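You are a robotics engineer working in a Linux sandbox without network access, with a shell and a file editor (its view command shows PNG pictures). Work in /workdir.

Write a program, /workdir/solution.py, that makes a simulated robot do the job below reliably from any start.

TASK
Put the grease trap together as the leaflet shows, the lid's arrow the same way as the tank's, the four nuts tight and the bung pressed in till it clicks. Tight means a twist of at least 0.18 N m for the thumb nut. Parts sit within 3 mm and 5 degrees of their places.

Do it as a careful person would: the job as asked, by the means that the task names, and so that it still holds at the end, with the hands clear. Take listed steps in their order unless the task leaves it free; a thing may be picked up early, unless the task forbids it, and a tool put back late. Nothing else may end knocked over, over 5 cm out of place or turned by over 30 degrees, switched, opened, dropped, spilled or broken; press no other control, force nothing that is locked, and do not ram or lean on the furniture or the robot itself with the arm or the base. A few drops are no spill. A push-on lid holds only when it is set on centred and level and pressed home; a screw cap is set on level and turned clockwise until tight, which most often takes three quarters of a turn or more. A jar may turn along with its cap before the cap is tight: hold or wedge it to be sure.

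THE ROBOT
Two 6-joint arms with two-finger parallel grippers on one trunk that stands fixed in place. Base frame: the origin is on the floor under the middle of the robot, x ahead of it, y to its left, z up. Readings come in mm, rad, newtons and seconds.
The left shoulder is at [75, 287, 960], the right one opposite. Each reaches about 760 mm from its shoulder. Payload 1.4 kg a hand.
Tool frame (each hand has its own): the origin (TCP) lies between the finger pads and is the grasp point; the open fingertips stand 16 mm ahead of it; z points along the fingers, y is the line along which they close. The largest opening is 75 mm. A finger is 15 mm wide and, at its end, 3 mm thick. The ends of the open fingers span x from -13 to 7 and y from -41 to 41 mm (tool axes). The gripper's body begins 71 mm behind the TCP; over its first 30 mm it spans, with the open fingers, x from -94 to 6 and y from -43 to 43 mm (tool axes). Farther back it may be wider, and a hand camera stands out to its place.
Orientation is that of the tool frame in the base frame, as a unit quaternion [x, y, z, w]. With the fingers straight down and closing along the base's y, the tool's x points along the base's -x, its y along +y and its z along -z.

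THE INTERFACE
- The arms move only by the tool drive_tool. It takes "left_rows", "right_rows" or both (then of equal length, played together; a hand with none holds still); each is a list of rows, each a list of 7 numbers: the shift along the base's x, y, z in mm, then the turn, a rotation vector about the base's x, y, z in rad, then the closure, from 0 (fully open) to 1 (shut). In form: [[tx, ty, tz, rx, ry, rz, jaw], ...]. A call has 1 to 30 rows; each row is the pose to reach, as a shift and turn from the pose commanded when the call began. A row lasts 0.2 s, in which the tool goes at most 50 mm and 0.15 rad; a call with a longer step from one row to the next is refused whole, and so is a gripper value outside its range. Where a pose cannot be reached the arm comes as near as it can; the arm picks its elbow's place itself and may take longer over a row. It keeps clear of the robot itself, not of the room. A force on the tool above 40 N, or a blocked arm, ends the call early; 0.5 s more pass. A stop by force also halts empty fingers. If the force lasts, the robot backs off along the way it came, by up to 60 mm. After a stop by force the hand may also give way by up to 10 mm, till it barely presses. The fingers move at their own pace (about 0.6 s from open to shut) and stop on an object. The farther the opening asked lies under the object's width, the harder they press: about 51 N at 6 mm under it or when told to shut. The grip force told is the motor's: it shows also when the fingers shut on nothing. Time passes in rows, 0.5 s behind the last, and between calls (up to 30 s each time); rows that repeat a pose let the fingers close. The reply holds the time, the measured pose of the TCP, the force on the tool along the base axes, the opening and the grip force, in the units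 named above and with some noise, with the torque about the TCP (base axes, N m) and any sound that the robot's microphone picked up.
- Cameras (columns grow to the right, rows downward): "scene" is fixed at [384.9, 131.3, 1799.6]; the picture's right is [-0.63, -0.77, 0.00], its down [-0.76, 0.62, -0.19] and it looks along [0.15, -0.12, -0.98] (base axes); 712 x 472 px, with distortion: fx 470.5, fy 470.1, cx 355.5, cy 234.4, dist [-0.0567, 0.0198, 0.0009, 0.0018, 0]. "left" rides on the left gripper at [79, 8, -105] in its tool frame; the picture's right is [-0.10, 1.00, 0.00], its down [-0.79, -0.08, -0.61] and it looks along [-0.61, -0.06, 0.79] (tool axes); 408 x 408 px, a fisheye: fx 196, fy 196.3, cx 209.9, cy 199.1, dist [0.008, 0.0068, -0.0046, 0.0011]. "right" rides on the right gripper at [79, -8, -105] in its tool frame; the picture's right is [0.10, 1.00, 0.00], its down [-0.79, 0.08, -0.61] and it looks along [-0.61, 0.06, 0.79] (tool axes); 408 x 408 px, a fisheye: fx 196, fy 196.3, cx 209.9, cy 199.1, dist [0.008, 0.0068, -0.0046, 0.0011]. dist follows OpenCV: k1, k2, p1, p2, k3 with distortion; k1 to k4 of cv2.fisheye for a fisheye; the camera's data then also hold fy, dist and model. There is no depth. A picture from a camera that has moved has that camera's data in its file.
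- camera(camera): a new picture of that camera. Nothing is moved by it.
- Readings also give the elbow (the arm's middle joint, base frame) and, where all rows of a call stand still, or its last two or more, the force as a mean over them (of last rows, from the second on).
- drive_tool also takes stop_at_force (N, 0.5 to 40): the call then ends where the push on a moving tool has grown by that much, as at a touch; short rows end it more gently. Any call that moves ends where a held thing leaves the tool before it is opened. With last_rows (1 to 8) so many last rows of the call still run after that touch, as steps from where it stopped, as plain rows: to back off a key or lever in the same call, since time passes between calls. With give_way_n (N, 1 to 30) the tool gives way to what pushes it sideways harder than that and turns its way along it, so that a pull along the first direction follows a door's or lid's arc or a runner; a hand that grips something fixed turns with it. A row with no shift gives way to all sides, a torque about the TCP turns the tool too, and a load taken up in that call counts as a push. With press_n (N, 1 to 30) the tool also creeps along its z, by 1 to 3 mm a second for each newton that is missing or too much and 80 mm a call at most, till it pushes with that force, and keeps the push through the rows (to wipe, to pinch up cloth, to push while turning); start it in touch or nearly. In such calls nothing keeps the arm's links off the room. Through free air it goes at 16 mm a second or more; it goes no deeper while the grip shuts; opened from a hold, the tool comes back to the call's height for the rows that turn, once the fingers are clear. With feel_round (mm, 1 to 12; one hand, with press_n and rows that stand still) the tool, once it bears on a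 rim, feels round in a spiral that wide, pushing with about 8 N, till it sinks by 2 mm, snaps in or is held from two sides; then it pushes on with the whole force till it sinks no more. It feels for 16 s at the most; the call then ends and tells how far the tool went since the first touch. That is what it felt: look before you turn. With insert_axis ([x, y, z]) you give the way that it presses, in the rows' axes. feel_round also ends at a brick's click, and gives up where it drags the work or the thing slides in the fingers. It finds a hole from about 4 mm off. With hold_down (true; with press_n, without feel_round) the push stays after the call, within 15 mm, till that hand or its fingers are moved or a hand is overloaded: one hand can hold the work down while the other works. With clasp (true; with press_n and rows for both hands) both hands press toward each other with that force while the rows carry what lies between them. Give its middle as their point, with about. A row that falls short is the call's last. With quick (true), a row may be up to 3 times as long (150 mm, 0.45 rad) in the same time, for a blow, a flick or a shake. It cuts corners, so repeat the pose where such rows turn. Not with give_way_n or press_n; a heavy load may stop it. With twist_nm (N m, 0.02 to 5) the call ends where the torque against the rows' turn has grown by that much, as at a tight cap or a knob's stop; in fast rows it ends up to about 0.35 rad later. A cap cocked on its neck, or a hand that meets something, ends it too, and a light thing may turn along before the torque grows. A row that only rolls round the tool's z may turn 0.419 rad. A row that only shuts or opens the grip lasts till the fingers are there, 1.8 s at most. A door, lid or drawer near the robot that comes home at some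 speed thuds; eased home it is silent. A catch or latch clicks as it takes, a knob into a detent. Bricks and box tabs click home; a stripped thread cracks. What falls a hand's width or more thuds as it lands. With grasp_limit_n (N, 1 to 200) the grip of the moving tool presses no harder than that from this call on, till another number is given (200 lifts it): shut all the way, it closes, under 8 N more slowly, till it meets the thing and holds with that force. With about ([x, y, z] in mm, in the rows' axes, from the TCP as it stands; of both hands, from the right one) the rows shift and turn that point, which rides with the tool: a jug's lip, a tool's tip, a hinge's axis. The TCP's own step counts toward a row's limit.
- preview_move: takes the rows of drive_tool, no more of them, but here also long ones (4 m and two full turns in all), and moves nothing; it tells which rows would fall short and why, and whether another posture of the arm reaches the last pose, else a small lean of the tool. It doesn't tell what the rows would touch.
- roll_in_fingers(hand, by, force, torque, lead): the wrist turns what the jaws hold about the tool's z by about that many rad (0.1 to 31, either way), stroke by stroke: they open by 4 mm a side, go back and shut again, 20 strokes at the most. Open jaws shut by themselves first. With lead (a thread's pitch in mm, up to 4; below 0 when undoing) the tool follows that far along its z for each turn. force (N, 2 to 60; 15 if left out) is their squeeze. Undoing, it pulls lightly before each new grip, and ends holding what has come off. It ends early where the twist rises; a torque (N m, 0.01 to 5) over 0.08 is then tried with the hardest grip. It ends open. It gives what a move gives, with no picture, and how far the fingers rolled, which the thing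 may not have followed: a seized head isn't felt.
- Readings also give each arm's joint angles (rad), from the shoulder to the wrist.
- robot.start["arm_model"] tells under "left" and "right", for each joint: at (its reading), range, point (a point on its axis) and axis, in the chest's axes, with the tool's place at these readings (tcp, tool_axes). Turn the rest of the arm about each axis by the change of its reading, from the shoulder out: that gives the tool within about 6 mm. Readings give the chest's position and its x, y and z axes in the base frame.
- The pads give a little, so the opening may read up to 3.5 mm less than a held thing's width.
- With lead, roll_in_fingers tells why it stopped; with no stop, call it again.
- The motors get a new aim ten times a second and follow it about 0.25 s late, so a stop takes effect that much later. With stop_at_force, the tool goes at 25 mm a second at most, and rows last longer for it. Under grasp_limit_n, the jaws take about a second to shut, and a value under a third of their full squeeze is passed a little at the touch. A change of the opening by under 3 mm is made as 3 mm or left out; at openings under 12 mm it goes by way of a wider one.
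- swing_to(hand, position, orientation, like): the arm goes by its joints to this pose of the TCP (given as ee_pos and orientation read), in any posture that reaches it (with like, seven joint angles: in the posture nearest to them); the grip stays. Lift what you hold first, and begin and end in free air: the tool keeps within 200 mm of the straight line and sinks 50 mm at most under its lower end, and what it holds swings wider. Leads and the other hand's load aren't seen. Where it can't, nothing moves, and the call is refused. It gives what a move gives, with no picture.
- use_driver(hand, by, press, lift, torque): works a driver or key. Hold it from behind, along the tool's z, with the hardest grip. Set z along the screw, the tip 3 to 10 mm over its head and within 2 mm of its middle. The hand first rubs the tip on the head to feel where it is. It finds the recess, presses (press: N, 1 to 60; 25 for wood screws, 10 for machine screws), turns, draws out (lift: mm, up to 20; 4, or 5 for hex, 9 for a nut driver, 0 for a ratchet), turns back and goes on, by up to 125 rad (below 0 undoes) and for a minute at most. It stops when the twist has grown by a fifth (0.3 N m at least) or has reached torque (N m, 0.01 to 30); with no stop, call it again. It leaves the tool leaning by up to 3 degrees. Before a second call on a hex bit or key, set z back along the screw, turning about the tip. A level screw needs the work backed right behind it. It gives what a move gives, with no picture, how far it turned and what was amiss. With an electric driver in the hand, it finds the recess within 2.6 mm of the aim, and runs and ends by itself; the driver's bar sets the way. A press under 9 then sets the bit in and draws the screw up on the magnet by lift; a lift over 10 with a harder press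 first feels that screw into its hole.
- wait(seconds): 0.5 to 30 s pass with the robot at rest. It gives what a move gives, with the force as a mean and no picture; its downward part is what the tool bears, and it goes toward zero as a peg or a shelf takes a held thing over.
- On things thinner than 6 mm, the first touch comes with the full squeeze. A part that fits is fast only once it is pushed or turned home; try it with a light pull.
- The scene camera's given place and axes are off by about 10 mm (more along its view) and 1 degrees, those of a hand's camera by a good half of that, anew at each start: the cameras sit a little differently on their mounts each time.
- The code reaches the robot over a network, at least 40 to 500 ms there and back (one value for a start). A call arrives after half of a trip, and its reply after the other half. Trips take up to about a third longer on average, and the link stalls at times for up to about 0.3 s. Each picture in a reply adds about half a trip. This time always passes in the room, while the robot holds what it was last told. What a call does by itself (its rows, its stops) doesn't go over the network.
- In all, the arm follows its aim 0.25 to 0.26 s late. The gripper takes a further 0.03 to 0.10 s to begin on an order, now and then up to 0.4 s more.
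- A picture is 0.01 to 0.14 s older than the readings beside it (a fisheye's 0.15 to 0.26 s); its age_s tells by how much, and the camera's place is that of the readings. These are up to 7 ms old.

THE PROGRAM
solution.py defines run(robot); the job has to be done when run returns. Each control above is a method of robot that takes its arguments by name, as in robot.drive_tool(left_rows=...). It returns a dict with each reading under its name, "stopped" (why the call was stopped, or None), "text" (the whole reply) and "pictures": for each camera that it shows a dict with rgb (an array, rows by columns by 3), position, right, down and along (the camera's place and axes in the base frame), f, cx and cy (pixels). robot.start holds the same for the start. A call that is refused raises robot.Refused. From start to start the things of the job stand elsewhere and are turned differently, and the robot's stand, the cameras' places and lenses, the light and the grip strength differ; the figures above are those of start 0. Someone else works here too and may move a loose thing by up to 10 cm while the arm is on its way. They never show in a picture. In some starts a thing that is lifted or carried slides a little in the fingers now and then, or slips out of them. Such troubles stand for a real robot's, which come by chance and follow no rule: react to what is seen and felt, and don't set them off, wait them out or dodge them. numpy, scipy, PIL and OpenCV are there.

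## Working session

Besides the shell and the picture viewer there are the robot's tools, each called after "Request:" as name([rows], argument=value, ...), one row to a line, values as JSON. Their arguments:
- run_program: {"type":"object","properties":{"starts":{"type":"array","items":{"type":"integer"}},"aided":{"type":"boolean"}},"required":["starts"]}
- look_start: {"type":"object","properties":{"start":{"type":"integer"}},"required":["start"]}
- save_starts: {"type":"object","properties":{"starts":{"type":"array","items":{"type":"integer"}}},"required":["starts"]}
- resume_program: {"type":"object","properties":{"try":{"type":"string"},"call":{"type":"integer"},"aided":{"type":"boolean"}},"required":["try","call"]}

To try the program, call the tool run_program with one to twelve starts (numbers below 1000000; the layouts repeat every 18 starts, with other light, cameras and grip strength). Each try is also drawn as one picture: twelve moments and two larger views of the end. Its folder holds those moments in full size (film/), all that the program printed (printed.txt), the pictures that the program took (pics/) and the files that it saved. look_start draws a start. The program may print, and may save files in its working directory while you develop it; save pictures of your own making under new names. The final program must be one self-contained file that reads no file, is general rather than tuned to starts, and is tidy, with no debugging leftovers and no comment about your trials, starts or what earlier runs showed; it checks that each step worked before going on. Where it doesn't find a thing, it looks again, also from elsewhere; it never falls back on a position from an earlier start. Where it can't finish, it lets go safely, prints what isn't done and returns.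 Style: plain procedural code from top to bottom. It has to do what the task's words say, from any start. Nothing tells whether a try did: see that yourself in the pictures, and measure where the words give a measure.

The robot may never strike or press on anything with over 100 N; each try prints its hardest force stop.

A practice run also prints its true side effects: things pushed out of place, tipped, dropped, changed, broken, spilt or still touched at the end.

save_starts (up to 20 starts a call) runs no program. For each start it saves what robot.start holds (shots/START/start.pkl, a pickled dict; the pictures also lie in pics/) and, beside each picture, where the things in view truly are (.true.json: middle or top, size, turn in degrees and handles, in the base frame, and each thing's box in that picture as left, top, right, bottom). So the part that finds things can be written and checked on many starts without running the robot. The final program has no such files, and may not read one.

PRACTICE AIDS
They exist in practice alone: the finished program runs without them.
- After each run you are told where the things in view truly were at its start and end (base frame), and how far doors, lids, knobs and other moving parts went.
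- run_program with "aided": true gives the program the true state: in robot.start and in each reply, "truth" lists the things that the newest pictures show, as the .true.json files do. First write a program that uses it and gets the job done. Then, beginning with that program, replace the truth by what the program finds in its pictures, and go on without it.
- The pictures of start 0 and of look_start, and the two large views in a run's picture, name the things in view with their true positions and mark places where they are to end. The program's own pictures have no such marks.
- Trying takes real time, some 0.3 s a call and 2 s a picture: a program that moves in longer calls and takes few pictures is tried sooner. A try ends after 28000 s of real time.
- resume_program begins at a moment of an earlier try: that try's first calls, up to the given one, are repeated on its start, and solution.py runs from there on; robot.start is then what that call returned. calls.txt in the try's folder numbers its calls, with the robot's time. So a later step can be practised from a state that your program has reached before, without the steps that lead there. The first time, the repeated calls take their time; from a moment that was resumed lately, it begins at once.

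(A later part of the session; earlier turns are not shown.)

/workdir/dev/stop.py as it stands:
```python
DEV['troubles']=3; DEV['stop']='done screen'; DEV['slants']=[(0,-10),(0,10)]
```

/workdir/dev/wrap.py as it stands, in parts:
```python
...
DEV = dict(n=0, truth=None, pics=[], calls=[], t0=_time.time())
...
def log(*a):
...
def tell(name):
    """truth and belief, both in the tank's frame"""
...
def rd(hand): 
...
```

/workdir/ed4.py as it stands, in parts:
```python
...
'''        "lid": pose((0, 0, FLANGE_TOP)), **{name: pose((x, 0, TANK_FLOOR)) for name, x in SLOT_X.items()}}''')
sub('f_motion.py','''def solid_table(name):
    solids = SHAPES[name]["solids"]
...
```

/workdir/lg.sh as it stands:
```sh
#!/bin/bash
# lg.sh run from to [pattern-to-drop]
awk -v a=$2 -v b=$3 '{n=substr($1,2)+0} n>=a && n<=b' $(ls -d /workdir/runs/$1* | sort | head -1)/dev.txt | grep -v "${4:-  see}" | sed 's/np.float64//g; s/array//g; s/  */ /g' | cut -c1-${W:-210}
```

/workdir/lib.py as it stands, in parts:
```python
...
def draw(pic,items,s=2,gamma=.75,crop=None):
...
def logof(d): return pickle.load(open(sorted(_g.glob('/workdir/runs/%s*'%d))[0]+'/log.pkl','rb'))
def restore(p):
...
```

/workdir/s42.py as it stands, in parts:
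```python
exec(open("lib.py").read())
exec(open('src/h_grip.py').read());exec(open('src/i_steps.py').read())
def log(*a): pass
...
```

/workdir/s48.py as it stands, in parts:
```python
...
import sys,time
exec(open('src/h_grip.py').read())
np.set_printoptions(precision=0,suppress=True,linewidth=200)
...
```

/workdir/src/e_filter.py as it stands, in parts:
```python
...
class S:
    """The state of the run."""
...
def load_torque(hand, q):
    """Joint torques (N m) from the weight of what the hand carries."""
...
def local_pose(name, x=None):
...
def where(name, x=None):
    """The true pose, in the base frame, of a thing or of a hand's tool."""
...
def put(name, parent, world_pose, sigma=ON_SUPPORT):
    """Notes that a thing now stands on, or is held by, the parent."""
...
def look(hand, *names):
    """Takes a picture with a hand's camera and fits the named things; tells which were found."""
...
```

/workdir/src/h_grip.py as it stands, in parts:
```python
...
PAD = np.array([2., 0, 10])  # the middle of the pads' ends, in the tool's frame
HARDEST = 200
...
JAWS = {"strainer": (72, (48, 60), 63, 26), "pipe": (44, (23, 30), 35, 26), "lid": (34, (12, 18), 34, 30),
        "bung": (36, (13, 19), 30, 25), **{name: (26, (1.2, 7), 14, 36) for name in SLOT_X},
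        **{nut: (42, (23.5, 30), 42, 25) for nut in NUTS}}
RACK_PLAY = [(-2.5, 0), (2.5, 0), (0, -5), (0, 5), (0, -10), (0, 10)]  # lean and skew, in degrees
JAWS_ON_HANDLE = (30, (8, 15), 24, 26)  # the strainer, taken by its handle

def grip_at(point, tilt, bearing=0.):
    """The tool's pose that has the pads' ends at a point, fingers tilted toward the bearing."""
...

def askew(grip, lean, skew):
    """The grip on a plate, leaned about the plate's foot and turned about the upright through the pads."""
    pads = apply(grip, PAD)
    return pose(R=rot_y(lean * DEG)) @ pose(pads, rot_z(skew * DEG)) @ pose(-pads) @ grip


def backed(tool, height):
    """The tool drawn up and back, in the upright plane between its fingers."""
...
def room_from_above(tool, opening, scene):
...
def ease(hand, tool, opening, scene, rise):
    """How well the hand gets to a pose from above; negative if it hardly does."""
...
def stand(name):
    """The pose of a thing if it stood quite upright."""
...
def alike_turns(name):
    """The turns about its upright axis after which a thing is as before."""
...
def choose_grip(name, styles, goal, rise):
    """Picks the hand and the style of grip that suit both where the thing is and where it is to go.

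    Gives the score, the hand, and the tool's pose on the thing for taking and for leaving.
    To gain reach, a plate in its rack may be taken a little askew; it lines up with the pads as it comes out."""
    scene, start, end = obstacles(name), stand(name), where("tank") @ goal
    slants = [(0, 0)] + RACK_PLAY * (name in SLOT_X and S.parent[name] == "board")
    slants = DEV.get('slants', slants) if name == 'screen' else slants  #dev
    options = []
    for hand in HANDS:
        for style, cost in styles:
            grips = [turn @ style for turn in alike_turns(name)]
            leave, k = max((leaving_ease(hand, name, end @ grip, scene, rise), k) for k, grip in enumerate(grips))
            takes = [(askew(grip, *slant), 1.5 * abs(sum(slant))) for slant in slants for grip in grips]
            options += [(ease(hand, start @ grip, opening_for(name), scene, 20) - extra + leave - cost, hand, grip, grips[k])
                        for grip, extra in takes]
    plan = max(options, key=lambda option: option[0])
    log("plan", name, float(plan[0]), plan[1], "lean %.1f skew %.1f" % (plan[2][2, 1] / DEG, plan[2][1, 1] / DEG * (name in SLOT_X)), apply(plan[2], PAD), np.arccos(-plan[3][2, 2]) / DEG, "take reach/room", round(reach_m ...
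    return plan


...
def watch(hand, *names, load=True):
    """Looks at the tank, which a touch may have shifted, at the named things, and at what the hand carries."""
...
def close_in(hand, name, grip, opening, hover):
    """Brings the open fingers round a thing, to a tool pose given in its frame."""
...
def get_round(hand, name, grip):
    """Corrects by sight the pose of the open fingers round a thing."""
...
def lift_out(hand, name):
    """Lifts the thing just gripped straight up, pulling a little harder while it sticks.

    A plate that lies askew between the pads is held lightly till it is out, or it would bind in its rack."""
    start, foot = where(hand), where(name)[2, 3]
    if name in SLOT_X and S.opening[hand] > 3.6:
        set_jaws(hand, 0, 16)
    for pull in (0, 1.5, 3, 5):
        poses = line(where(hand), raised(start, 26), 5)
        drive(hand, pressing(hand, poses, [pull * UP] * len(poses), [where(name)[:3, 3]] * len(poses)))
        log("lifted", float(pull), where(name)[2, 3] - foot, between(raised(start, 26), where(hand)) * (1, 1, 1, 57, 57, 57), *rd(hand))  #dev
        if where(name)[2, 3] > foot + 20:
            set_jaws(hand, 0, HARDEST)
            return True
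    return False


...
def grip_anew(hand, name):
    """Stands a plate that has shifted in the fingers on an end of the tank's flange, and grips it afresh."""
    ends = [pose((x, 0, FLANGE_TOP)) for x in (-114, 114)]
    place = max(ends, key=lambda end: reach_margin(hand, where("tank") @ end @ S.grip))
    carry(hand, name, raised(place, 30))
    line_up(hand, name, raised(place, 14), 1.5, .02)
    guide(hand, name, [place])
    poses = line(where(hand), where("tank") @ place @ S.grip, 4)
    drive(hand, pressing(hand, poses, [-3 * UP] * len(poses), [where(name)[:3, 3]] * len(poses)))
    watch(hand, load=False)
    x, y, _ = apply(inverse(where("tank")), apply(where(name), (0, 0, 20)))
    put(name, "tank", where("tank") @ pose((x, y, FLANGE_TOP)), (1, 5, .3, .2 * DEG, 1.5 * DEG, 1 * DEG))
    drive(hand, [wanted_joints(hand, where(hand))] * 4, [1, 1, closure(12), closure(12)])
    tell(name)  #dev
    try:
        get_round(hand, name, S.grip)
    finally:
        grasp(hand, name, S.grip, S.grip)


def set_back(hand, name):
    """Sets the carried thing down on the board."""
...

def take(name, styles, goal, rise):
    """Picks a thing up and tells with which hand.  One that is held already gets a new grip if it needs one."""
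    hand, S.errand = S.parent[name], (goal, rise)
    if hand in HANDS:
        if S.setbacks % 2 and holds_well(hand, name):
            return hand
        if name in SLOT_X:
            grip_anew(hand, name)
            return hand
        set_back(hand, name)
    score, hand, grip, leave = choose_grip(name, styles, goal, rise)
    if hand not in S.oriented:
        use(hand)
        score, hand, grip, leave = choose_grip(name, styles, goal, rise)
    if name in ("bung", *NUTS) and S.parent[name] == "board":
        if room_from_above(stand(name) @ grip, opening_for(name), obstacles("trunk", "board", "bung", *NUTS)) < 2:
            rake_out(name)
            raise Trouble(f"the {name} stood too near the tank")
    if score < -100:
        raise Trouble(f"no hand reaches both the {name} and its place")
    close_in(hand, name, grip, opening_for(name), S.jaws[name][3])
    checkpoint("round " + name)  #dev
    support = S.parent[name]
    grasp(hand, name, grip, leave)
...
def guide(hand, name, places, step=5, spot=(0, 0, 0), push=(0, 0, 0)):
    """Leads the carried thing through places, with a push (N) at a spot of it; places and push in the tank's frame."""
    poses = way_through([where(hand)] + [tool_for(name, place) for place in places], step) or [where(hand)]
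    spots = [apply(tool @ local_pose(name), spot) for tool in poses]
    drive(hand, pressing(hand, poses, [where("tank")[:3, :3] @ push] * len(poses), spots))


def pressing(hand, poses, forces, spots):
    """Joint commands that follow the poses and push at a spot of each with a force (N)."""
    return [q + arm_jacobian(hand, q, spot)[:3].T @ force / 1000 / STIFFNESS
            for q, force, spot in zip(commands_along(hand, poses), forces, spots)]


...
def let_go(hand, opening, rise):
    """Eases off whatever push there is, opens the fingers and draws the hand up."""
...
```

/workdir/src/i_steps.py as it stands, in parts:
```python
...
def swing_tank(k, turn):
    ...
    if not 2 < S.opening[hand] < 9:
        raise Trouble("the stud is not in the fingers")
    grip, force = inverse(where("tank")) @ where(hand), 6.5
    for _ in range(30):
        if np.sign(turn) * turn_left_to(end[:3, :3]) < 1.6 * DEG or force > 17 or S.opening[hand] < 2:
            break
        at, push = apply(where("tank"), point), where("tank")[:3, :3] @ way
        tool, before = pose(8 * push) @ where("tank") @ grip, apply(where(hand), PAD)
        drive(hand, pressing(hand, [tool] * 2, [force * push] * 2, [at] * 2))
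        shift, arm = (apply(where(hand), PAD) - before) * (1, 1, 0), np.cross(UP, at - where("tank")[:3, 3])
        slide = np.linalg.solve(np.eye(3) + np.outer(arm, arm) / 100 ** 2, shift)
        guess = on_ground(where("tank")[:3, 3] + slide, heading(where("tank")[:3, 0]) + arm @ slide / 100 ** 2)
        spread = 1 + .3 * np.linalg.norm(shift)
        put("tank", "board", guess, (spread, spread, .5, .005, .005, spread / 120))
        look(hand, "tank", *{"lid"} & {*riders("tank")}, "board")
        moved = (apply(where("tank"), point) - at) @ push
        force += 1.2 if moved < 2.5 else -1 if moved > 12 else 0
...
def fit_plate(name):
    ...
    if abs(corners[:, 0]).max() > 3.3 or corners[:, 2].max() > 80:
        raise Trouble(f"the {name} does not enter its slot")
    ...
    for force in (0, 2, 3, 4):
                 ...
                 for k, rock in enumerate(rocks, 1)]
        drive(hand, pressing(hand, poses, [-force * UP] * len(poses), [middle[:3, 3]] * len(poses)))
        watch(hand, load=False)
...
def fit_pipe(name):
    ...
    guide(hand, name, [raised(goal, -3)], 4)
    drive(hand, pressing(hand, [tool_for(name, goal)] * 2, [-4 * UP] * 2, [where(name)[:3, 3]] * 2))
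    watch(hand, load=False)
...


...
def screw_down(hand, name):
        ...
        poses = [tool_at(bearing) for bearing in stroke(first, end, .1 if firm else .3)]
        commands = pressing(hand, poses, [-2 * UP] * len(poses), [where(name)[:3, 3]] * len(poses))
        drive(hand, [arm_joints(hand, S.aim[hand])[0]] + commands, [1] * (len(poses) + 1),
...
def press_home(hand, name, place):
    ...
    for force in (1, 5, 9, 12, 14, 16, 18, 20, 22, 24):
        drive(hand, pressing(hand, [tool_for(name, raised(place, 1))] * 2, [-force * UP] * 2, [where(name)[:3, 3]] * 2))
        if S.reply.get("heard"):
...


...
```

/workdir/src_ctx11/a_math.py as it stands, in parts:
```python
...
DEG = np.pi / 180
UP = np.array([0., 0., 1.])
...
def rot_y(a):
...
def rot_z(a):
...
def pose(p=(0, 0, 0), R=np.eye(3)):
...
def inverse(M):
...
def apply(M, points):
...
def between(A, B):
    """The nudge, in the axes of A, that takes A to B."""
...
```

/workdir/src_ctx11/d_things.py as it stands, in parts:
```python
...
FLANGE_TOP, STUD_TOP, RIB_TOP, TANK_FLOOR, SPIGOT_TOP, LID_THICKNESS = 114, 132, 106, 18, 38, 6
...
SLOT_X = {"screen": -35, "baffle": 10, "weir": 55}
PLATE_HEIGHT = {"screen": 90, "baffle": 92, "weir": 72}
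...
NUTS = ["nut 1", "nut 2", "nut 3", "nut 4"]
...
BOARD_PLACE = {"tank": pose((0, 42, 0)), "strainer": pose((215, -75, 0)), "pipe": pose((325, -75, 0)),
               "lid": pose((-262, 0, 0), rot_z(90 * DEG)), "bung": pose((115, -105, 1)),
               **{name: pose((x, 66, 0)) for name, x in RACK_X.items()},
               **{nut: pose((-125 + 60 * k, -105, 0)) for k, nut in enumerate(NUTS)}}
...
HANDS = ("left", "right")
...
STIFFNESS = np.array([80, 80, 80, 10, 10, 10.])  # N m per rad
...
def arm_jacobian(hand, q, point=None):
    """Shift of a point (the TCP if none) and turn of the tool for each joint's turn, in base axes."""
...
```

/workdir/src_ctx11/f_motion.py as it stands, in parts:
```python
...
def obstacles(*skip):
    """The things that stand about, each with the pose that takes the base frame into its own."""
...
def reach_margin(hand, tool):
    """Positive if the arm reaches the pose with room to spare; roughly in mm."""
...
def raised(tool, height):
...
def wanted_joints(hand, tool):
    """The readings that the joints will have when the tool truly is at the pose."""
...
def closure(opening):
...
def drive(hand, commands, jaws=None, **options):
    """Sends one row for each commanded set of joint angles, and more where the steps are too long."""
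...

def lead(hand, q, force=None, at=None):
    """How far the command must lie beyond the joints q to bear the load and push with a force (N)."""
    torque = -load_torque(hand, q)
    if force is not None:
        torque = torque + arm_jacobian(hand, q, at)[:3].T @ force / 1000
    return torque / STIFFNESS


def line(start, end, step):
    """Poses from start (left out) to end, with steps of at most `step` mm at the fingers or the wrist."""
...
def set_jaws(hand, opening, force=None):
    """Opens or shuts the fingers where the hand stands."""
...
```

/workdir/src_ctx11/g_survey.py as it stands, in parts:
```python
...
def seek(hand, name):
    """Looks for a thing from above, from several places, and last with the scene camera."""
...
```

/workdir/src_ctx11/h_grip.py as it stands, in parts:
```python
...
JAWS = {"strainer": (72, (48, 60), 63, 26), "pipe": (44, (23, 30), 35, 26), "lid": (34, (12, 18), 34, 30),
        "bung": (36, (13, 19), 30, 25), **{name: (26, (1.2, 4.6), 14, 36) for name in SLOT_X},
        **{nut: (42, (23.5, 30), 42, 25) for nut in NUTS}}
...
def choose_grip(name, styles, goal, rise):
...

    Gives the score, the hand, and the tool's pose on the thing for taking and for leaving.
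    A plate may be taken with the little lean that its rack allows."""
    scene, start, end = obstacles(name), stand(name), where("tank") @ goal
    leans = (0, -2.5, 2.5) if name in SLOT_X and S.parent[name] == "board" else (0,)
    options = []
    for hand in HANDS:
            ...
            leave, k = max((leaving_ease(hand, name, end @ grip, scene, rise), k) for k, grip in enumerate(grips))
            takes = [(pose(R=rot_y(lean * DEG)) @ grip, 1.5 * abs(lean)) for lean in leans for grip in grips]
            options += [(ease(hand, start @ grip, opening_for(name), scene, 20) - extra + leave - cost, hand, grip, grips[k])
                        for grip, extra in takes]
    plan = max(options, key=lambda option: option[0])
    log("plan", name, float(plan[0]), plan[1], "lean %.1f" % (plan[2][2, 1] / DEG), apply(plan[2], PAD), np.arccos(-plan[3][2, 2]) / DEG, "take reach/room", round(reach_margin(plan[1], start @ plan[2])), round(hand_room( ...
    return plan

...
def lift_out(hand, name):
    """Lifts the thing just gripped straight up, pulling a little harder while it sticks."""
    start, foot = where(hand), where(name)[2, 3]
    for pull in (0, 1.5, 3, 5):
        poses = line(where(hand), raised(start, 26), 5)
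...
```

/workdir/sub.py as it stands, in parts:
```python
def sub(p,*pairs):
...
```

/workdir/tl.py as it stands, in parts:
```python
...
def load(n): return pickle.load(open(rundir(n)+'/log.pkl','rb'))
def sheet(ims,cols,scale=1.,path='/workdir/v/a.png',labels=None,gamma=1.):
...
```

```bash
cd /workdir && W=190 ./lg.sh 054_start140 16 64 "^ \|see left board\|see left tank\|see scene" | grep -v "^$" | sed 's/ T \[.*open/ open/; s/ lag .*//' | head -50; W=190 ./lg.sh 054_start122 16 30 "^ \|see left board\|see left tank\|see scene" | sed 's/ T \[.*open/ open/; s/ lag .*//'| grep "shut\|lifted\|truth\|SLID"
```

```text
[17] see left screen None [0. 0. 0. 0. 0. 0.]
[17] closing in [ 0. -0.1 -0.4 0.1 0. 0.1] F [-6.3 1.5 1.6] open 25.80 grip 0.10
[17] closed in [ 0. -0.1 -0.4 0.1 0. 0.1]
[17] == round screen t=28 real=23
[18] shut F [-2.1 -1.9 0.1] open 5.50 grip 54.00
[20] lifted 0.00 1.75 [22.4 1.1 6.6 -0.4 1. 0.1] F [ 3.2 -0.5 -7.8] open 6.00 grip 19.00
[21] lifted 1.50 4.43 [19.8 1.9 6.1 -0.5 0.9 -0.7] F [13.2 -4.3 -6.4] open 5.80 grip 17.40
[22] lifted 3.00 46.45 [-18.7 -2.1 -0.3 -0.9 -2.6 -2.8] F [ 3. 0.3 -2.4] open 2.80 grip 14.60
[25] see left screen True 56 0.80 [ 1.6 -0.2 -0.1 -0.1 -0.7 -0.4]
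[25] load screen (56 0.81 13.0 [ 0.3 -0. -0. -0. -0.1 -0. ]) (56 0.79 12.5 [ 0.3 -0. 0.7 -0. -0. 0. ])
[25] load screen (56 0.81 13.0 [ 0.3 -0. -0. -0. -0.1 -0. ]) (56 0.79 13.3 [ 0.2 -2.1 -0.7 -1.7 -0. -0. ])
[25] truth screen [293.6 10.9 28. ] yaw -8.00 tilt 18 | belief [296.7 23.1 46.2] yaw -8.6 tilt 3.2
[25] == took screen t=39 real=32
[28] load screen (118 0.76 16.0 [ 0.1 -1.6 -2.6 -0.7 -0.5 0.6]) (120 0.76 20.5 [ 0.2 -0.8 -4.3 -0.6 -0.5 0.6])
[28] load screen (118 0.76 16.0 [ 0.1 -1.6 -2.6 -0.7 -0.5 0.6]) (124 0.85 30.9 [ -0.8 -16.8 -15.5 -12.8 0.3 0.6])
[28] SLID [ -0.8 -16.8 -15.5 -12.8 0.3 0.6]
[28] holds 14.68 -7.93 -10.11
[28] TROUBLE screen the screen has shifted in the fingers
[28] == trouble screen t=44 real=37
[29] holds 14.68 -7.93 -10.11
[32] load screen (121 0.82 33.8 [-0.1 -0.7 -0.4 -0.8 0. 0.1]) (132 0.83 36.0 [ 0. 0.8 -6.9 -0.3 -0.1 0.2])
[32] load screen (121 0.82 33.8 [-0.1 -0.7 -0.4 -0.8 0. 0.1]) (132 0.82 36.3 [ 0. -0.1 -7.2 -0.8 -0.1 0.2])
[32] truth screen [113.4 -5.9 140. ] yaw 0.00 tilt 7 | belief [114.4 1. 142.9] yaw -0.1 tilt 0.4
[34] load screen (117 0.83 29.7 [-0.2 -0.3 -0.4 -0.5 0.1 0.1]) (117 0.82 30.1 [-0.1 0.5 -4.4 -0.5 -0. 0.2])
[34] load screen (117 0.83 29.7 [-0.2 -0.3 -0.4 -0.5 0.1 0.1]) (117 0.82 30.5 [-0.2 -1.4 -5.3 -1.7 0. 0.2])
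[34] truth screen [111. -7.7 124. ] yaw 0.00 tilt 7 | belief [112.8 -0.7 126.7] yaw 0.0 tilt 1.0
[37] load screen (120 0.76 25.5 [-0.1 -0. 0.5 -0.1 -0. 0.1]) (124 0.75 26.2 [-0.2 -0.5 -3.8 -1.1 0. 0.2])
[37] load screen (120 0.76 25.5 [-0.1 -0. 0.5 -0.1 -0. 0.1]) (121 0.77 27.8 [-0.4 -5.4 -3.3 -4.4 0.2 0.1])
[37] truth screen [113.2 -7.3 126. ] yaw 0.00 tilt 7 | belief [114.6 -0.7 128.2] yaw -0.1 tilt 0.1
[40] truth screen [112.8 -0.1 125. ] yaw 3.00 tilt 14 | belief [114.3 4.3 125.7] yaw 3.0 tilt 9.2
[41] truth screen [112.8 -0.1 125. ] yaw 3.00 tilt 14 | belief [115.9 0.7 114. ] yaw 0.0 tilt 0.0
[42] see left screen False 104 0.55 [0. 0. 0. 0. 0. 0.]
[42] closing in [-25.8 1.6 -2.6 -2.2 -4.2 -3.7] F [-0.8 0.6 0.5] open 12.40 grip 0.00
[47] see left screen False 103 0.53 [0. 0. 0. 0. 0. 0.]
[47] closing in [-3.6 -1.4 -1.4 0.1 -0.5 -0.8] F [-1.1 0. -1.1] open 12.40 grip 0.10
[52] see left screen False 117 0.41 [0. 0. 0. 0. 0. 0.]
[52] closing in [ 2.2 0.1 0.2 -0.2 -0.2 0.4] F [ 1.9 0.3 -2.3] open 12.40 grip 0.10
[56] closed in [ 0.2 0.2 -0.8 -0.1 -0.1 -0.2]
[57] shut F [-1.3 0.6 0.3] open 0.00 grip 36.90
[57] TROUBLE screen the screen is not in the fingers
[57] == trouble screen t=76 real=58
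[59] plan screen 8.23 left lean 0.0 skew 9.9 [ 0. -0. 69.] 36.00 take reach/room 39 16.00 short 0 leave reach/room [176, 127] 12.10
[61] see left screen True 200 0.60 [ 6.3 -1.1 0.3 -0.1 -0.4 -0.4]
[63] see left screen False 165 0.53 [0. 0. 0. 0. 0. 0.]
[19] shut F [-5.7 -0.6 0.6] open 5.00 grip 54.20
[21] lifted 0.00 2.85 [21.7 2.2 5.1 -0.2 1. -0.5] F [ 6.1 -1. -7. ] open 5.50 grip 18.40
[22] lifted 1.50 8.90 [15.6 2.5 5. -0.6 0.7 -0.8] F [ 0.9 0. -5.9] open 5.20 grip 16.80
[23] lifted 3.00 51.30 [-23.3 -1.8 -1.9 -0.7 -2.5 -2.9] F [ 1.7 -0.4 -1.8] open 2.80 grip 14.10
[26] truth screen [293.1 23.1 46. ] yaw -7.00 tilt 4 | belief [293.9 23.2 51.9] yaw -7.3 tilt 3.4
[29] SLID [ 0.3 -0.9 -5.2 -0.8 -0. -0. ]
[29] truth screen [-38.2 -7.5 139. ] yaw 0.00 tilt 4 | belief [-36.7 -4.3 141. ] yaw 0.1 tilt 8.5
```

```bash
cd /workdir && python3 - <<'E'
from lib import *
L=logof('049_start137')
ps=[p for p in L['pics'] if p['cam']!='scene']
out=[]
for p in ps:
    pic=restore(p)
    if S.parent.get('screen')!='board' and S.parent.get('baffle')!='board' and S.parent.get('weir')=='board' and len(out)<2:
        out.append(draw(pic,[],2));print(p['n'])
sheet(out,2)
E
```

```text
55
57
```

View /workdir/v/a.png

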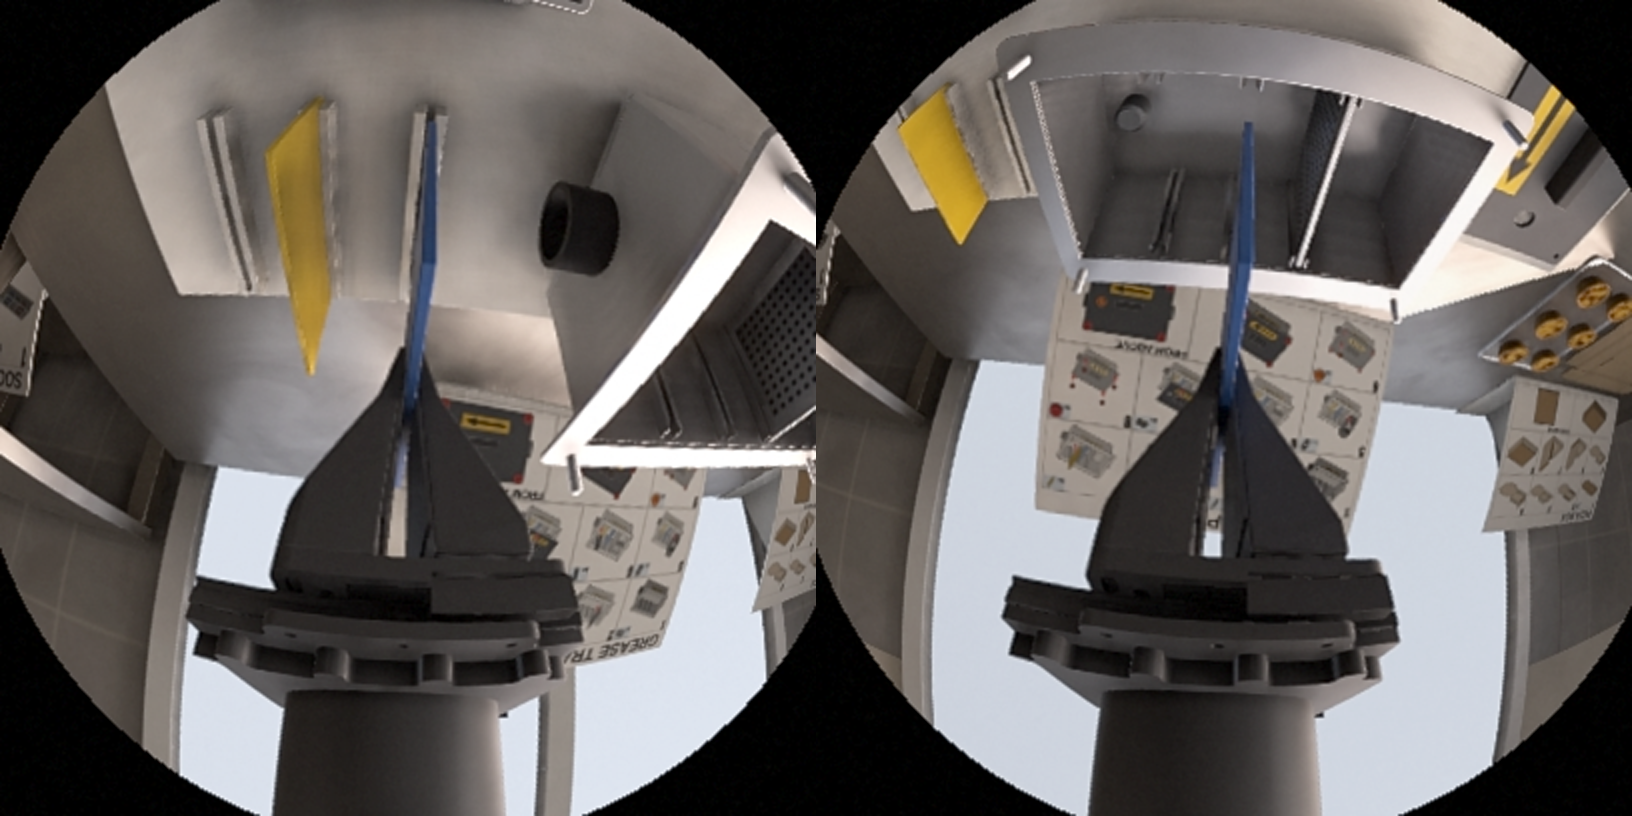

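```bash
cd /workdir && python3 - <<'E'
from sub import sub
sub('h_grip.py','''    """Lifts the thing just gripped straight up, pulling a little harder while it sticks.

    A plate that lies askew between the pads is held lightly till it is out, or it would bind in its rack."""
    start, foot = where(hand), where(name)[2, 3]
    if name in SLOT_X and S.opening[hand] > 3.6:
        set_jaws(hand, 0, 16)
''','''    """Lifts the thing just gripped straight up, pulling a little harder while it sticks."""
    start, foot = where(hand), where(name)[2, 3]
''','''            set_jaws(hand, 0, HARDEST)
            return True
''','''            return True
''','(26, (1.2, 7), 14, 36)','(26, (1.2, 4.6), 14, 36)',
'''def askew(grip, lean, skew):
    """The grip on a plate, leaned about the plate's foot and turned about the upright through the pads."""
    pads = apply(grip, PAD)
    return pose(R=rot_y(lean * DEG)) @ pose(pads, rot_z(skew * DEG)) @ pose(-pads) @ grip


''','','''    To gain reach, a plate in its rack may be taken a little askew; it lines up with the pads as it comes out."""''','''    A plate may be taken with the little lean that its rack allows."""''',
'''    slants = [(0, 0)] + RACK_PLAY * (name in SLOT_X and S.parent[name] == "board")
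    slants = DEV.get('slants', slants) if name == 'screen' else slants  #dev
''','''    leans = (0, -2.5, 2.5) if name in SLOT_X and S.parent[name] == "board" else (0,)
''','''            takes = [(askew(grip, *slant), 1.5 * abs(sum(slant))) for slant in slants for grip in grips]
''','''            takes = [(pose(R=rot_y(lean * DEG)) @ grip, 1.5 * abs(lean)) for lean in leans for grip in grips]
''','''RACK_PLAY = [(-2.5, 0), (2.5, 0), (0, -5), (0, 5), (0, -10), (0, 10)]  # lean and skew, in degrees
''','','''"lean %.1f skew %.1f" % (plan[2][2, 1] / DEG, plan[2][1, 1] / DEG * (name in SLOT_X)), ''','''"lean %.1f" % (plan[2][2, 1] / DEG), ''',
'''    poses = line(where(hand), where("tank") @ place @ S.grip, 4)
    drive(hand, pressing(hand, poses, [-3 * UP] * len(poses), [where(name)[:3, 3]] * len(poses)))
    watch(hand, load=False)
    x, y, _ = apply(inverse(where("tank")), apply(where(name), (0, 0, 20)))
''','''    tell(name)  #dev
    watch(hand, load=False)
    x, y, _ = apply(inverse(where("tank")), apply(where(name), (0, 0, 20)))
    poses = line(where(hand), where("tank") @ pose((x, y, FLANGE_TOP)) @ S.grip, 4)
    poses += poses[-1:] * 4
    drive(hand, pressing(hand, poses, [-4 * UP] * len(poses), [apply(where(hand), PAD)] * len(poses)), grasp_limit_n=2)
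    look(hand, "tank"); tell(name); log("levelled", between(where("tank") @ pose((x, y, FLANGE_TOP)) @ S.grip, where(hand)) * (1, 1, 1, 57, 57, 57), *rd(hand))  #dev
''')
E
echo "DEV['troubles']=3; DEV['stop']='done screen'" > dev/stop.py; grep -n "def resumed_at" -A16 dev/*.py; ls runs/054_start140/ck*; python3 build.py dev/stop.py 054_start140 28
```

```text
dev/wrap.py:83:def resumed_at(robot,steps):
dev/wrap.py-84-    if not resumed(robot): return 0
dev/wrap.py-85-    return [s[0] for s in steps].index(S.step)+S.done
dev/wrap.py-86-_begin0=begin
dev/wrap.py-87-def begin(robot): return _begin0(robot) if RESUME is None else None
dev/wrap.py-88-_res0=resumed
dev/wrap.py-89-def resumed(robot):
dev/wrap.py-90-    r=_res0(robot)
dev/wrap.py-91-    if r and not hasattr(S,'jaws'):
dev/wrap.py-92-        S.jaws=dict(JAWS); S.first_axes={k:where('board')[:3,:3] for k in S.drawn_from}
dev/wrap.py-93-    return r
dev/wrap.py-94-def trace(name):
dev/wrap.py-95-    hand=S.parent[name]; c=apply(inverse(where('tank')@GOAL[name])@where(name),[(0,-60.8,0),(0,60.8,0)])+(0,0,18)
dev/wrap.py-96-    log('  trace',c.ravel(),*rd(hand)[:2])
dev/wrap.py-97-    if DEV.get('trace'): S.robot.camera(camera=hand); tell(name)
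runs/054_start140/ck_0.pkl
runs/054_start140/ck_17.pkl
runs/054_start140/ck_25.pkl
runs/054_start140/ck_28.pkl
runs/054_start140/ck_57.pkl
runs/054_start140/ck_73.pkl
/workdir/runs/054_start140
```

Request:
resume_program(try="054_start140", call=28, aided=true)

```text
start 140: the program ran to its end; ended at 101 s after 41 calls; force stops 0; side effects: none; picture: runs/055_start140/film.png
truly, at the start (base frame, mm): grease trap tank middle [472.0, 393.0, 818.0], turned -37.0 degrees; perforated screen middle [719.0, 240.0, 797.0], turned -37.0 degrees; arched baffle middle [638.0, 299.0, 798.0], turned -37.0 degrees; low weir middle [679.0, 270.0, 788.0], turned -37.0 degrees; crumb strainer middle [575.0, 171.0, 798.0], turned 53.0 degrees; outlet pipe middle [663.0, 106.0, 792.0], turned -37.0 degrees; trap lid middle [236.0, 516.0, 768.0], turned 53.0 degrees; thumb nut middle [284.0, 350.0, 761.0], turned -37.0 degrees; thumb nut middle [332.0, 314.0, 761.0], turned -37.0 degrees; thumb nut middle [380.0, 278.0, 761.0], turned -37.0 degrees; thumb nut middle [428.0, 242.0, 761.0], turned -37.0 degrees; inspection bung middle [476.0, 207.0, 765.0], turned -37.0 degrees; white parts board middle [447.0, 360.0, 754.0], turned -37.0 degrees; tart middle [200.0, 741.0, 754.0], turned -168.0 degrees; grease trap leaflet middle [646.0, 622.0, 873.0], turned -40.0 degrees
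truly, at the end (base frame, mm): grease trap tank middle [472.0, 393.0, 818.0], turned -37.0 degrees; perforated screen middle [443.0, 414.0, 815.0], turned -37.0 degrees; arched baffle middle [638.0, 299.0, 798.0], turned -37.0 degrees; low weir middle [679.0, 269.0, 788.0], turned -37.0 degrees; crumb strainer middle [575.0, 172.0, 798.0], turned 54.0 degrees; outlet pipe middle [663.0, 106.0, 792.0], turned -37.0 degrees; trap lid middle [236.0, 516.0, 768.0], turned 53.0 degrees; thumb nut middle [284.0, 350.0, 761.0], turned -37.0 degrees; thumb nut middle [332.0, 314.0, 761.0], turned -37.0 degrees; thumb nut middle [380.0, 278.0, 761.0], turned -37.0 degrees; thumb nut middle [428.0, 242.0, 761.0], turned -37.0 degrees; inspection bung middle [476.0, 207.0, 765.0], turned -37.0 degrees; white parts board middle [447.0, 360.0, 754.0], turned -37.0 degrees; grease trap leaflet middle [646.0, 622.0, 873.0], turned -40.0 degrees; tart middle [200.0, 741.0, 754.0], turned -168.0 degrees
EXC SystemExit()
```

```bash
cd /workdir && W=190 ./lg.sh 055_start140 28 56 "^ \|see left board\|see left tank\|see scene\|  load" | grep -v "^$" | sed 's/ T \[.*open/ open/; s/ lag .*//' | head -40
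```

```text
[32] truth screen [111.8 -7.1 140. ] yaw 0.00 tilt 7 | belief [113.6 -0. 142.2] yaw -0.2 tilt 0.2
[34] truth screen [110.4 -6.9 124. ] yaw 0.00 tilt 7 | belief [112.7 -1.2 127. ] yaw -0.3 tilt 0.4
[36] truth screen [112.6 -6.5 125. ] yaw 0.00 tilt 7 | belief [113.5 0.6 128. ] yaw -0.0 tilt 0.3
[37] truth screen [112.6 -6.5 125. ] yaw 0.00 tilt 7 | belief [113.9 1.5 122.1] yaw 0.8 tilt 1.9
[38] truth screen [112.8 -5.1 119. ] yaw 1.00 tilt 6 | belief [114. 1.2 121.9] yaw 0.7 tilt 1.9
[40] truth screen [113.2 2.7 113. ] yaw 0.00 tilt 1 | belief [114.7 -5.5 100.9] yaw 0.3 tilt 12.2
[40] levelled [-2.6 0. -2.3 -0.3 -0.7 0.2] F [-3.6 -0.1 3.5] open 2.90 grip 5.40
[41] truth screen [113.2 2.7 113. ] yaw 0.00 tilt 1 | belief [114.7 1.6 114. ] yaw 0.0 tilt 0.0
[42] see left screen True 146 0.82 [-0.8 2.3 0.4 -0.1 0.1 0.2]
[42] closing in [-1.6 -0.7 -4.6 -0.2 -0.5 0.4] F [-1.5 0.6 0.6] open 11.90 grip 0.00
[46] see left screen True 144 0.81 [-0.1 0. 0.2 -0. 0. 0. ]
[46] closing in [ 1. -0.3 0.3 -0. 0.4 0.2] F [-0.7 0.4 1.5] open 11.90 grip 0.00
[46] closed in [ 1. -0.3 0.3 -0. 0.4 0.2]
[47] shut F [-0.9 -0.7 1.6] open 2.40 grip 54.30
[48] lifted 0.00 23.28 [ 2.6 -0.5 0.8 -0.1 0. 0.1] F [-0.7 0.6 -2.2] open 2.40 grip 54.20
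[51] truth screen [-36.6 -6.3 146. ] yaw 0.00 tilt 10 | belief [-35. -4.6 147.8] yaw -0.0 tilt 9.7
[53] truth screen [-38. -6.1 124. ] yaw 0.00 tilt 9 | belief [-37.1 -4.8 125.9] yaw 0.1 tilt 9.5
[55] truth screen [-35.6 -4.3 127. ] yaw 0.00 tilt 10 | belief [-35. -3.2 128.6] yaw 0.2 tilt 10.1
[55] trace [ 0.3 -55.3 118.6 -0.2 64.5 139.9] F [-0.7 -0.8 0.2]
[56] trace [ -0.4 -55.6 103.2 -0.6 64.2 123.9] F [ 0.8 -0.9 0.8]
```

```bash
cd /workdir && python3 - <<'E'
from sub import sub
sub('h_grip.py','''    tell(name)  #dev
    watch(hand, load=False)
    x, y, _ = apply(inverse(where("tank")), apply(where(name), (0, 0, 20)))
    poses = line(where(hand), where("tank") @ pose((x, y, FLANGE_TOP)) @ S.grip, 4)
    poses += poses[-1:] * 4
    drive(hand, pressing(hand, poses, [-4 * UP] * len(poses), [apply(where(hand), PAD)] * len(poses)), grasp_limit_n=2)
    look(hand, "tank"); tell(name); log("levelled", between(where("tank") @ pose((x, y, FLANGE_TOP)) @ S.grip, where(hand)) * (1, 1, 1, 57, 57, 57), *rd(hand))  #dev
    put(name, "tank", where("tank") @ pose((x, y, FLANGE_TOP)), (1, 5, .3, .2 * DEG, 1.5 * DEG, 1 * DEG))
    drive(hand, [wanted_joints(hand, where(hand))] * 4, [1, 1, closure(12), closure(12)])
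    tell(name)  #dev
    try:
        get_round(hand, name, S.grip)
''','''    watch(hand, load=False)
    x, y, _ = apply(inverse(where("tank")), apply(where(name), (0, 0, 20)))
    put(name, "tank", where("tank") @ pose((x, y, FLANGE_TOP)), (1, 5, .3, .2 * DEG, 1.5 * DEG, 1 * DEG))
    poses = line(where(hand), where(name) @ S.grip, 4) + [where(name) @ S.grip] * 4
    try:
        drive(hand, pressing(hand, poses, -4 * UP, apply(poses[-1], PAD)), grasp_limit_n=2)
        drive(hand, [wanted_joints(hand, where(hand))] * 4, [1, 1, closure(12), closure(12)])
        tell(name)  #dev
        get_round(hand, name, S.grip)
''','''    """Stands a plate that has shifted in the fingers on an end of the tank's flange, and grips it afresh."""
''','''    """Stands a plate that has shifted on an end of the tank's flange, lets it settle in a slack grip and grips it afresh."""
''','''    """Joint commands that follow the poses and push at a spot of each with a force (N)."""
    return''','''    """Joint commands that follow the poses and push at a spot with a force (N); one of each for all poses, or for each."""
    forces, spots = (np.broadcast_to(v, (len(poses), 3)) for v in (forces, spots))
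    return''','''        poses = line(where(hand), raised(start, 26), 5)
        drive(hand, pressing(hand, poses, [pull * UP] * len(poses), [where(name)[:3, 3]] * len(poses)))
''','''        drive(hand, pressing(hand, line(where(hand), raised(start, 26), 5), pull * UP, where(name)[:3, 3]))
''','''pressing(hand, poses, [where("tank")[:3, :3] @ push] * len(poses), spots)''','''pressing(hand, poses, where("tank")[:3, :3] @ push, spots)''',
'''def take(name, styles, goal, rise):''','''def draw_along_rack(name):
    """Slides a plate that is barely within reach some way out of its rack, with a light pinch that may lie askew."""
    scene, options = obstacles(name), []
    for hand, turn, tilt, skew in product(HANDS, alike_turns(name), range(44, 73, 4), range(-20, 21, 5)):
        grip = turn @ grip_at((0, -42, PLATE_HEIGHT[name] - 15), tilt * DEG, (90 + skew) * DEG)
        way = -(stand(name) @ turn)[:3, 1]
        score = min(ease(hand, pose(length * way) @ stand(name) @ grip, 26, scene, 20) for length in (0, 40))
        options.append((score - .3 * abs(skew), hand, grip, way))
        options[-1] += ((tilt, skew, round(reach_margin(hand, stand(name) @ grip)), round(room_from_above(stand(name) @ grip, 26, scene), 1)),)  #dev
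    log("draw", *[(round(o[0], 1), o[1], o[4]) for o in sorted(options, key=lambda option: -option[0])[:3]])  #dev
    options = [o[:4] for o in options]  #dev
    _, hand, grip, way = max(options, key=lambda option: option[0])
    close_in(hand, name, grip, 26, 36)
    set_jaws(hand, 0, 6)
    start = where(hand)
    drive(hand, pressing(hand, line(start, pose(40 * way) @ start, 4), 2 * way - UP, apply(start, PAD)))
    drawn = (apply(where(hand), PAD) - apply(start, PAD)) @ way
    log("drawn", float(drawn), *rd(hand))  #dev
    put(name, "board", pose(drawn * way) @ stand(name), (.5, 6, .3, .2 * DEG, 2 * DEG, 1 * DEG))
    let_go(hand, 26, 40)
    seek(hand, name)
    tell(name)  #dev


def take(name, styles, goal, rise):''','''    if name in ("bung", *NUTS) and S.parent[name] == "board":
''','''    if name in SLOT_X and score < -20 and S.parent[name] == "board" and abs(between(BOARD_PLACE[name], local_pose(name))[1]) < 12:
        draw_along_rack(name)
        score, hand, grip, leave = choose_grip(name, styles, goal, rise)
    if name in ("bung", *NUTS) and S.parent[name] == "board":
''')
sub('i_steps.py','pressing(hand, [tool] * 2, [force * push] * 2, [at] * 2)','pressing(hand, [tool] * 2, force * push, at)',
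'pressing(hand, poses, [-force * UP] * len(poses), [middle[:3, 3]] * len(poses))','pressing(hand, poses, -force * UP, middle[:3, 3])',
'[-4 * UP] * 2, [where(name)[:3, 3]] * 2)','-4 * UP, where(name)[:3, 3])',
'pressing(hand, poses, [-2 * UP] * len(poses), [where(name)[:3, 3]] * len(poses))','pressing(hand, poses, -2 * UP, where(name)[:3, 3])',
'[-force * UP] * 2, [where(name)[:3, 3]] * 2)','-force * UP, where(name)[:3, 3])')
sub('f_motion.py','''def lead(hand, q, force=None, at=None):
    """How far the command must lie beyond the joints q to bear the load and push with a force (N)."""
    torque = -load_torque(hand, q)
    if force is not None:
        torque = torque + arm_jacobian(hand, q, at)[:3].T @ force / 1000
    return torque / STIFFNESS
''','''def lead(hand, q):
    """How far the command must lie beyond the joints q to bear the load."""
    return -load_torque(hand, q) / STIFFNESS
''')
E
grep -n "lead(" src/*.py dev/*.py | cut -c1-140; python3 build.py dev/stop.py
```

```text
src/f_motion.py:108:def lead(hand, q):
src/f_motion.py:129:        commands.append(q + lead(hand, q) + (.9 * FRICTION - S.x[SLOTS[hand, "backlash"]]) * drag)
src/f_motion.py:170:        drive(hand, [q + need + lead(hand, q) + drag])
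dev/l2.py:9:    drive(hand, [q + lead(hand, q, force * (.3 * way - UP), at) + load_torque(hand, q) / STIFFNESS
dev/n2.py:10:        drive(hand,[q+lead(hand,q,-UP*2) for q in commands_along(hand,poses)]);look(hand,'tank');tell(name);log('turned',*rd(ha
```

Request:
run_program(starts=[140,122], aided=true)

```text
start 140: the program ran to its end; ended at 182 s after 144 calls; force stops 0; side effects: none; picture: runs/056_start140/film.png
truly, at the start (base frame, mm): grease trap tank middle [472.0, 393.0, 818.0], turned -37.0 degrees; perforated screen middle [719.0, 240.0, 797.0], turned -37.0 degrees; arched baffle middle [638.0, 299.0, 798.0], turned -37.0 degrees; low weir middle [679.0, 270.0, 788.0], turned -37.0 degrees; crumb strainer middle [575.0, 171.0, 798.0], turned 53.0 degrees; outlet pipe middle [663.0, 106.0, 792.0], turned -37.0 degrees; trap lid middle [236.0, 516.0, 768.0], turned 53.0 degrees; thumb nut middle [284.0, 350.0, 761.0], turned -37.0 degrees; thumb nut middle [332.0, 314.0, 761.0], turned -37.0 degrees; thumb nut middle [380.0, 278.0, 761.0], turned -37.0 degrees; thumb nut middle [428.0, 242.0, 761.0], turned -37.0 degrees; inspection bung middle [476.0, 207.0, 765.0], turned -37.0 degrees; white parts board middle [447.0, 360.0, 754.0], turned -37.0 degrees; tart middle [200.0, 741.0, 754.0], turned -168.0 degrees; grease trap leaflet middle [646.0, 622.0, 873.0], turned -40.0 degrees
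truly, at the end (base frame, mm): grease trap tank middle [472.0, 393.0, 818.0], turned -37.0 degrees; perforated screen middle [562.0, 342.0, 831.0], turned -37.0 degrees; arched baffle middle [638.0, 299.0, 798.0], turned -37.0 degrees; low weir middle [679.0, 269.0, 788.0], turned -37.0 degrees; crumb strainer middle [570.0, 172.0, 798.0], turned 54.0 degrees; outlet pipe middle [663.0, 105.0, 792.0], turned -37.0 degrees; trap lid middle [236.0, 516.0, 768.0], turned 53.0 degrees; thumb nut middle [284.0, 350.0, 761.0], turned -37.0 degrees; thumb nut middle [332.0, 314.0, 761.0], turned -37.0 degrees; thumb nut middle [380.0, 278.0, 761.0], turned -37.0 degrees; thumb nut middle [428.0, 242.0, 761.0], turned -37.0 degrees; inspection bung middle [476.0, 207.0, 765.0], turned -37.0 degrees; white parts board middle [447.0, 359.0, 754.0], turned -37.0 degrees; grease trap leaflet middle [646.0, 622.0, 873.0], turned -40.0 degrees
screen: the fingers do not get round the screen
screen: the screen does not enter its slot
screen: the screen is not in the fingers
EXC SystemExit()

start 122: the program ran to its end; ended at 125 s after 70 calls; force stops 0; side effects: none; picture: runs/056_start122/film.png
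truly, at the start (base frame, mm): grease trap tank middle [472.0, 393.0, 818.0], turned -37.0 degrees; perforated screen middle [719.0, 240.0, 797.0], turned -37.0 degrees; arched baffle middle [638.0, 299.0, 798.0], turned -37.0 degrees; low weir middle [679.0, 270.0, 788.0], turned -37.0 degrees; crumb strainer middle [575.0, 171.0, 798.0], turned 53.0 degrees; outlet pipe middle [663.0, 106.0, 792.0], turned -37.0 degrees; trap lid middle [236.0, 516.0, 768.0], turned 53.0 degrees; thumb nut middle [284.0, 350.0, 761.0], turned -37.0 degrees; thumb nut middle [332.0, 314.0, 761.0], turned -37.0 degrees; thumb nut middle [380.0, 278.0, 761.0], turned -37.0 degrees; thumb nut middle [428.0, 242.0, 761.0], turned -37.0 degrees; inspection bung middle [476.0, 207.0, 765.0], turned -37.0 degrees; white parts board middle [447.0, 360.0, 754.0], turned -37.0 degrees
truly, at the end (base frame, mm): grease trap tank middle [472.0, 393.0, 818.0], turned -37.0 degrees; perforated screen middle [444.0, 415.0, 815.0], turned -36.0 degrees; arched baffle middle [638.0, 299.0, 798.0], turned -37.0 degrees; low weir middle [679.0, 269.0, 788.0], turned -37.0 degrees; crumb strainer middle [574.0, 171.0, 798.0], turned 53.0 degrees; outlet pipe middle [663.0, 106.0, 792.0], turned -37.0 degrees; trap lid middle [236.0, 516.0, 768.0], turned 53.0 degrees; thumb nut middle [284.0, 350.0, 761.0], turned -37.0 degrees; thumb nut middle [332.0, 314.0, 761.0], turned -37.0 degrees; thumb nut middle [380.0, 278.0, 761.0], turned -37.0 degrees; thumb nut middle [428.0, 242.0, 761.0], turned -37.0 degrees; inspection bung middle [476.0, 207.0, 765.0], turned -37.0 degrees; white parts board middle [447.0, 360.0, 754.0], turned -37.0 degrees; grease trap leaflet middle [646.0, 622.0, 873.0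], turned -40.0 degrees; tart middle [200.0, 741.0, 754.0], turned -168.0 degrees
EXC SystemExit()
```

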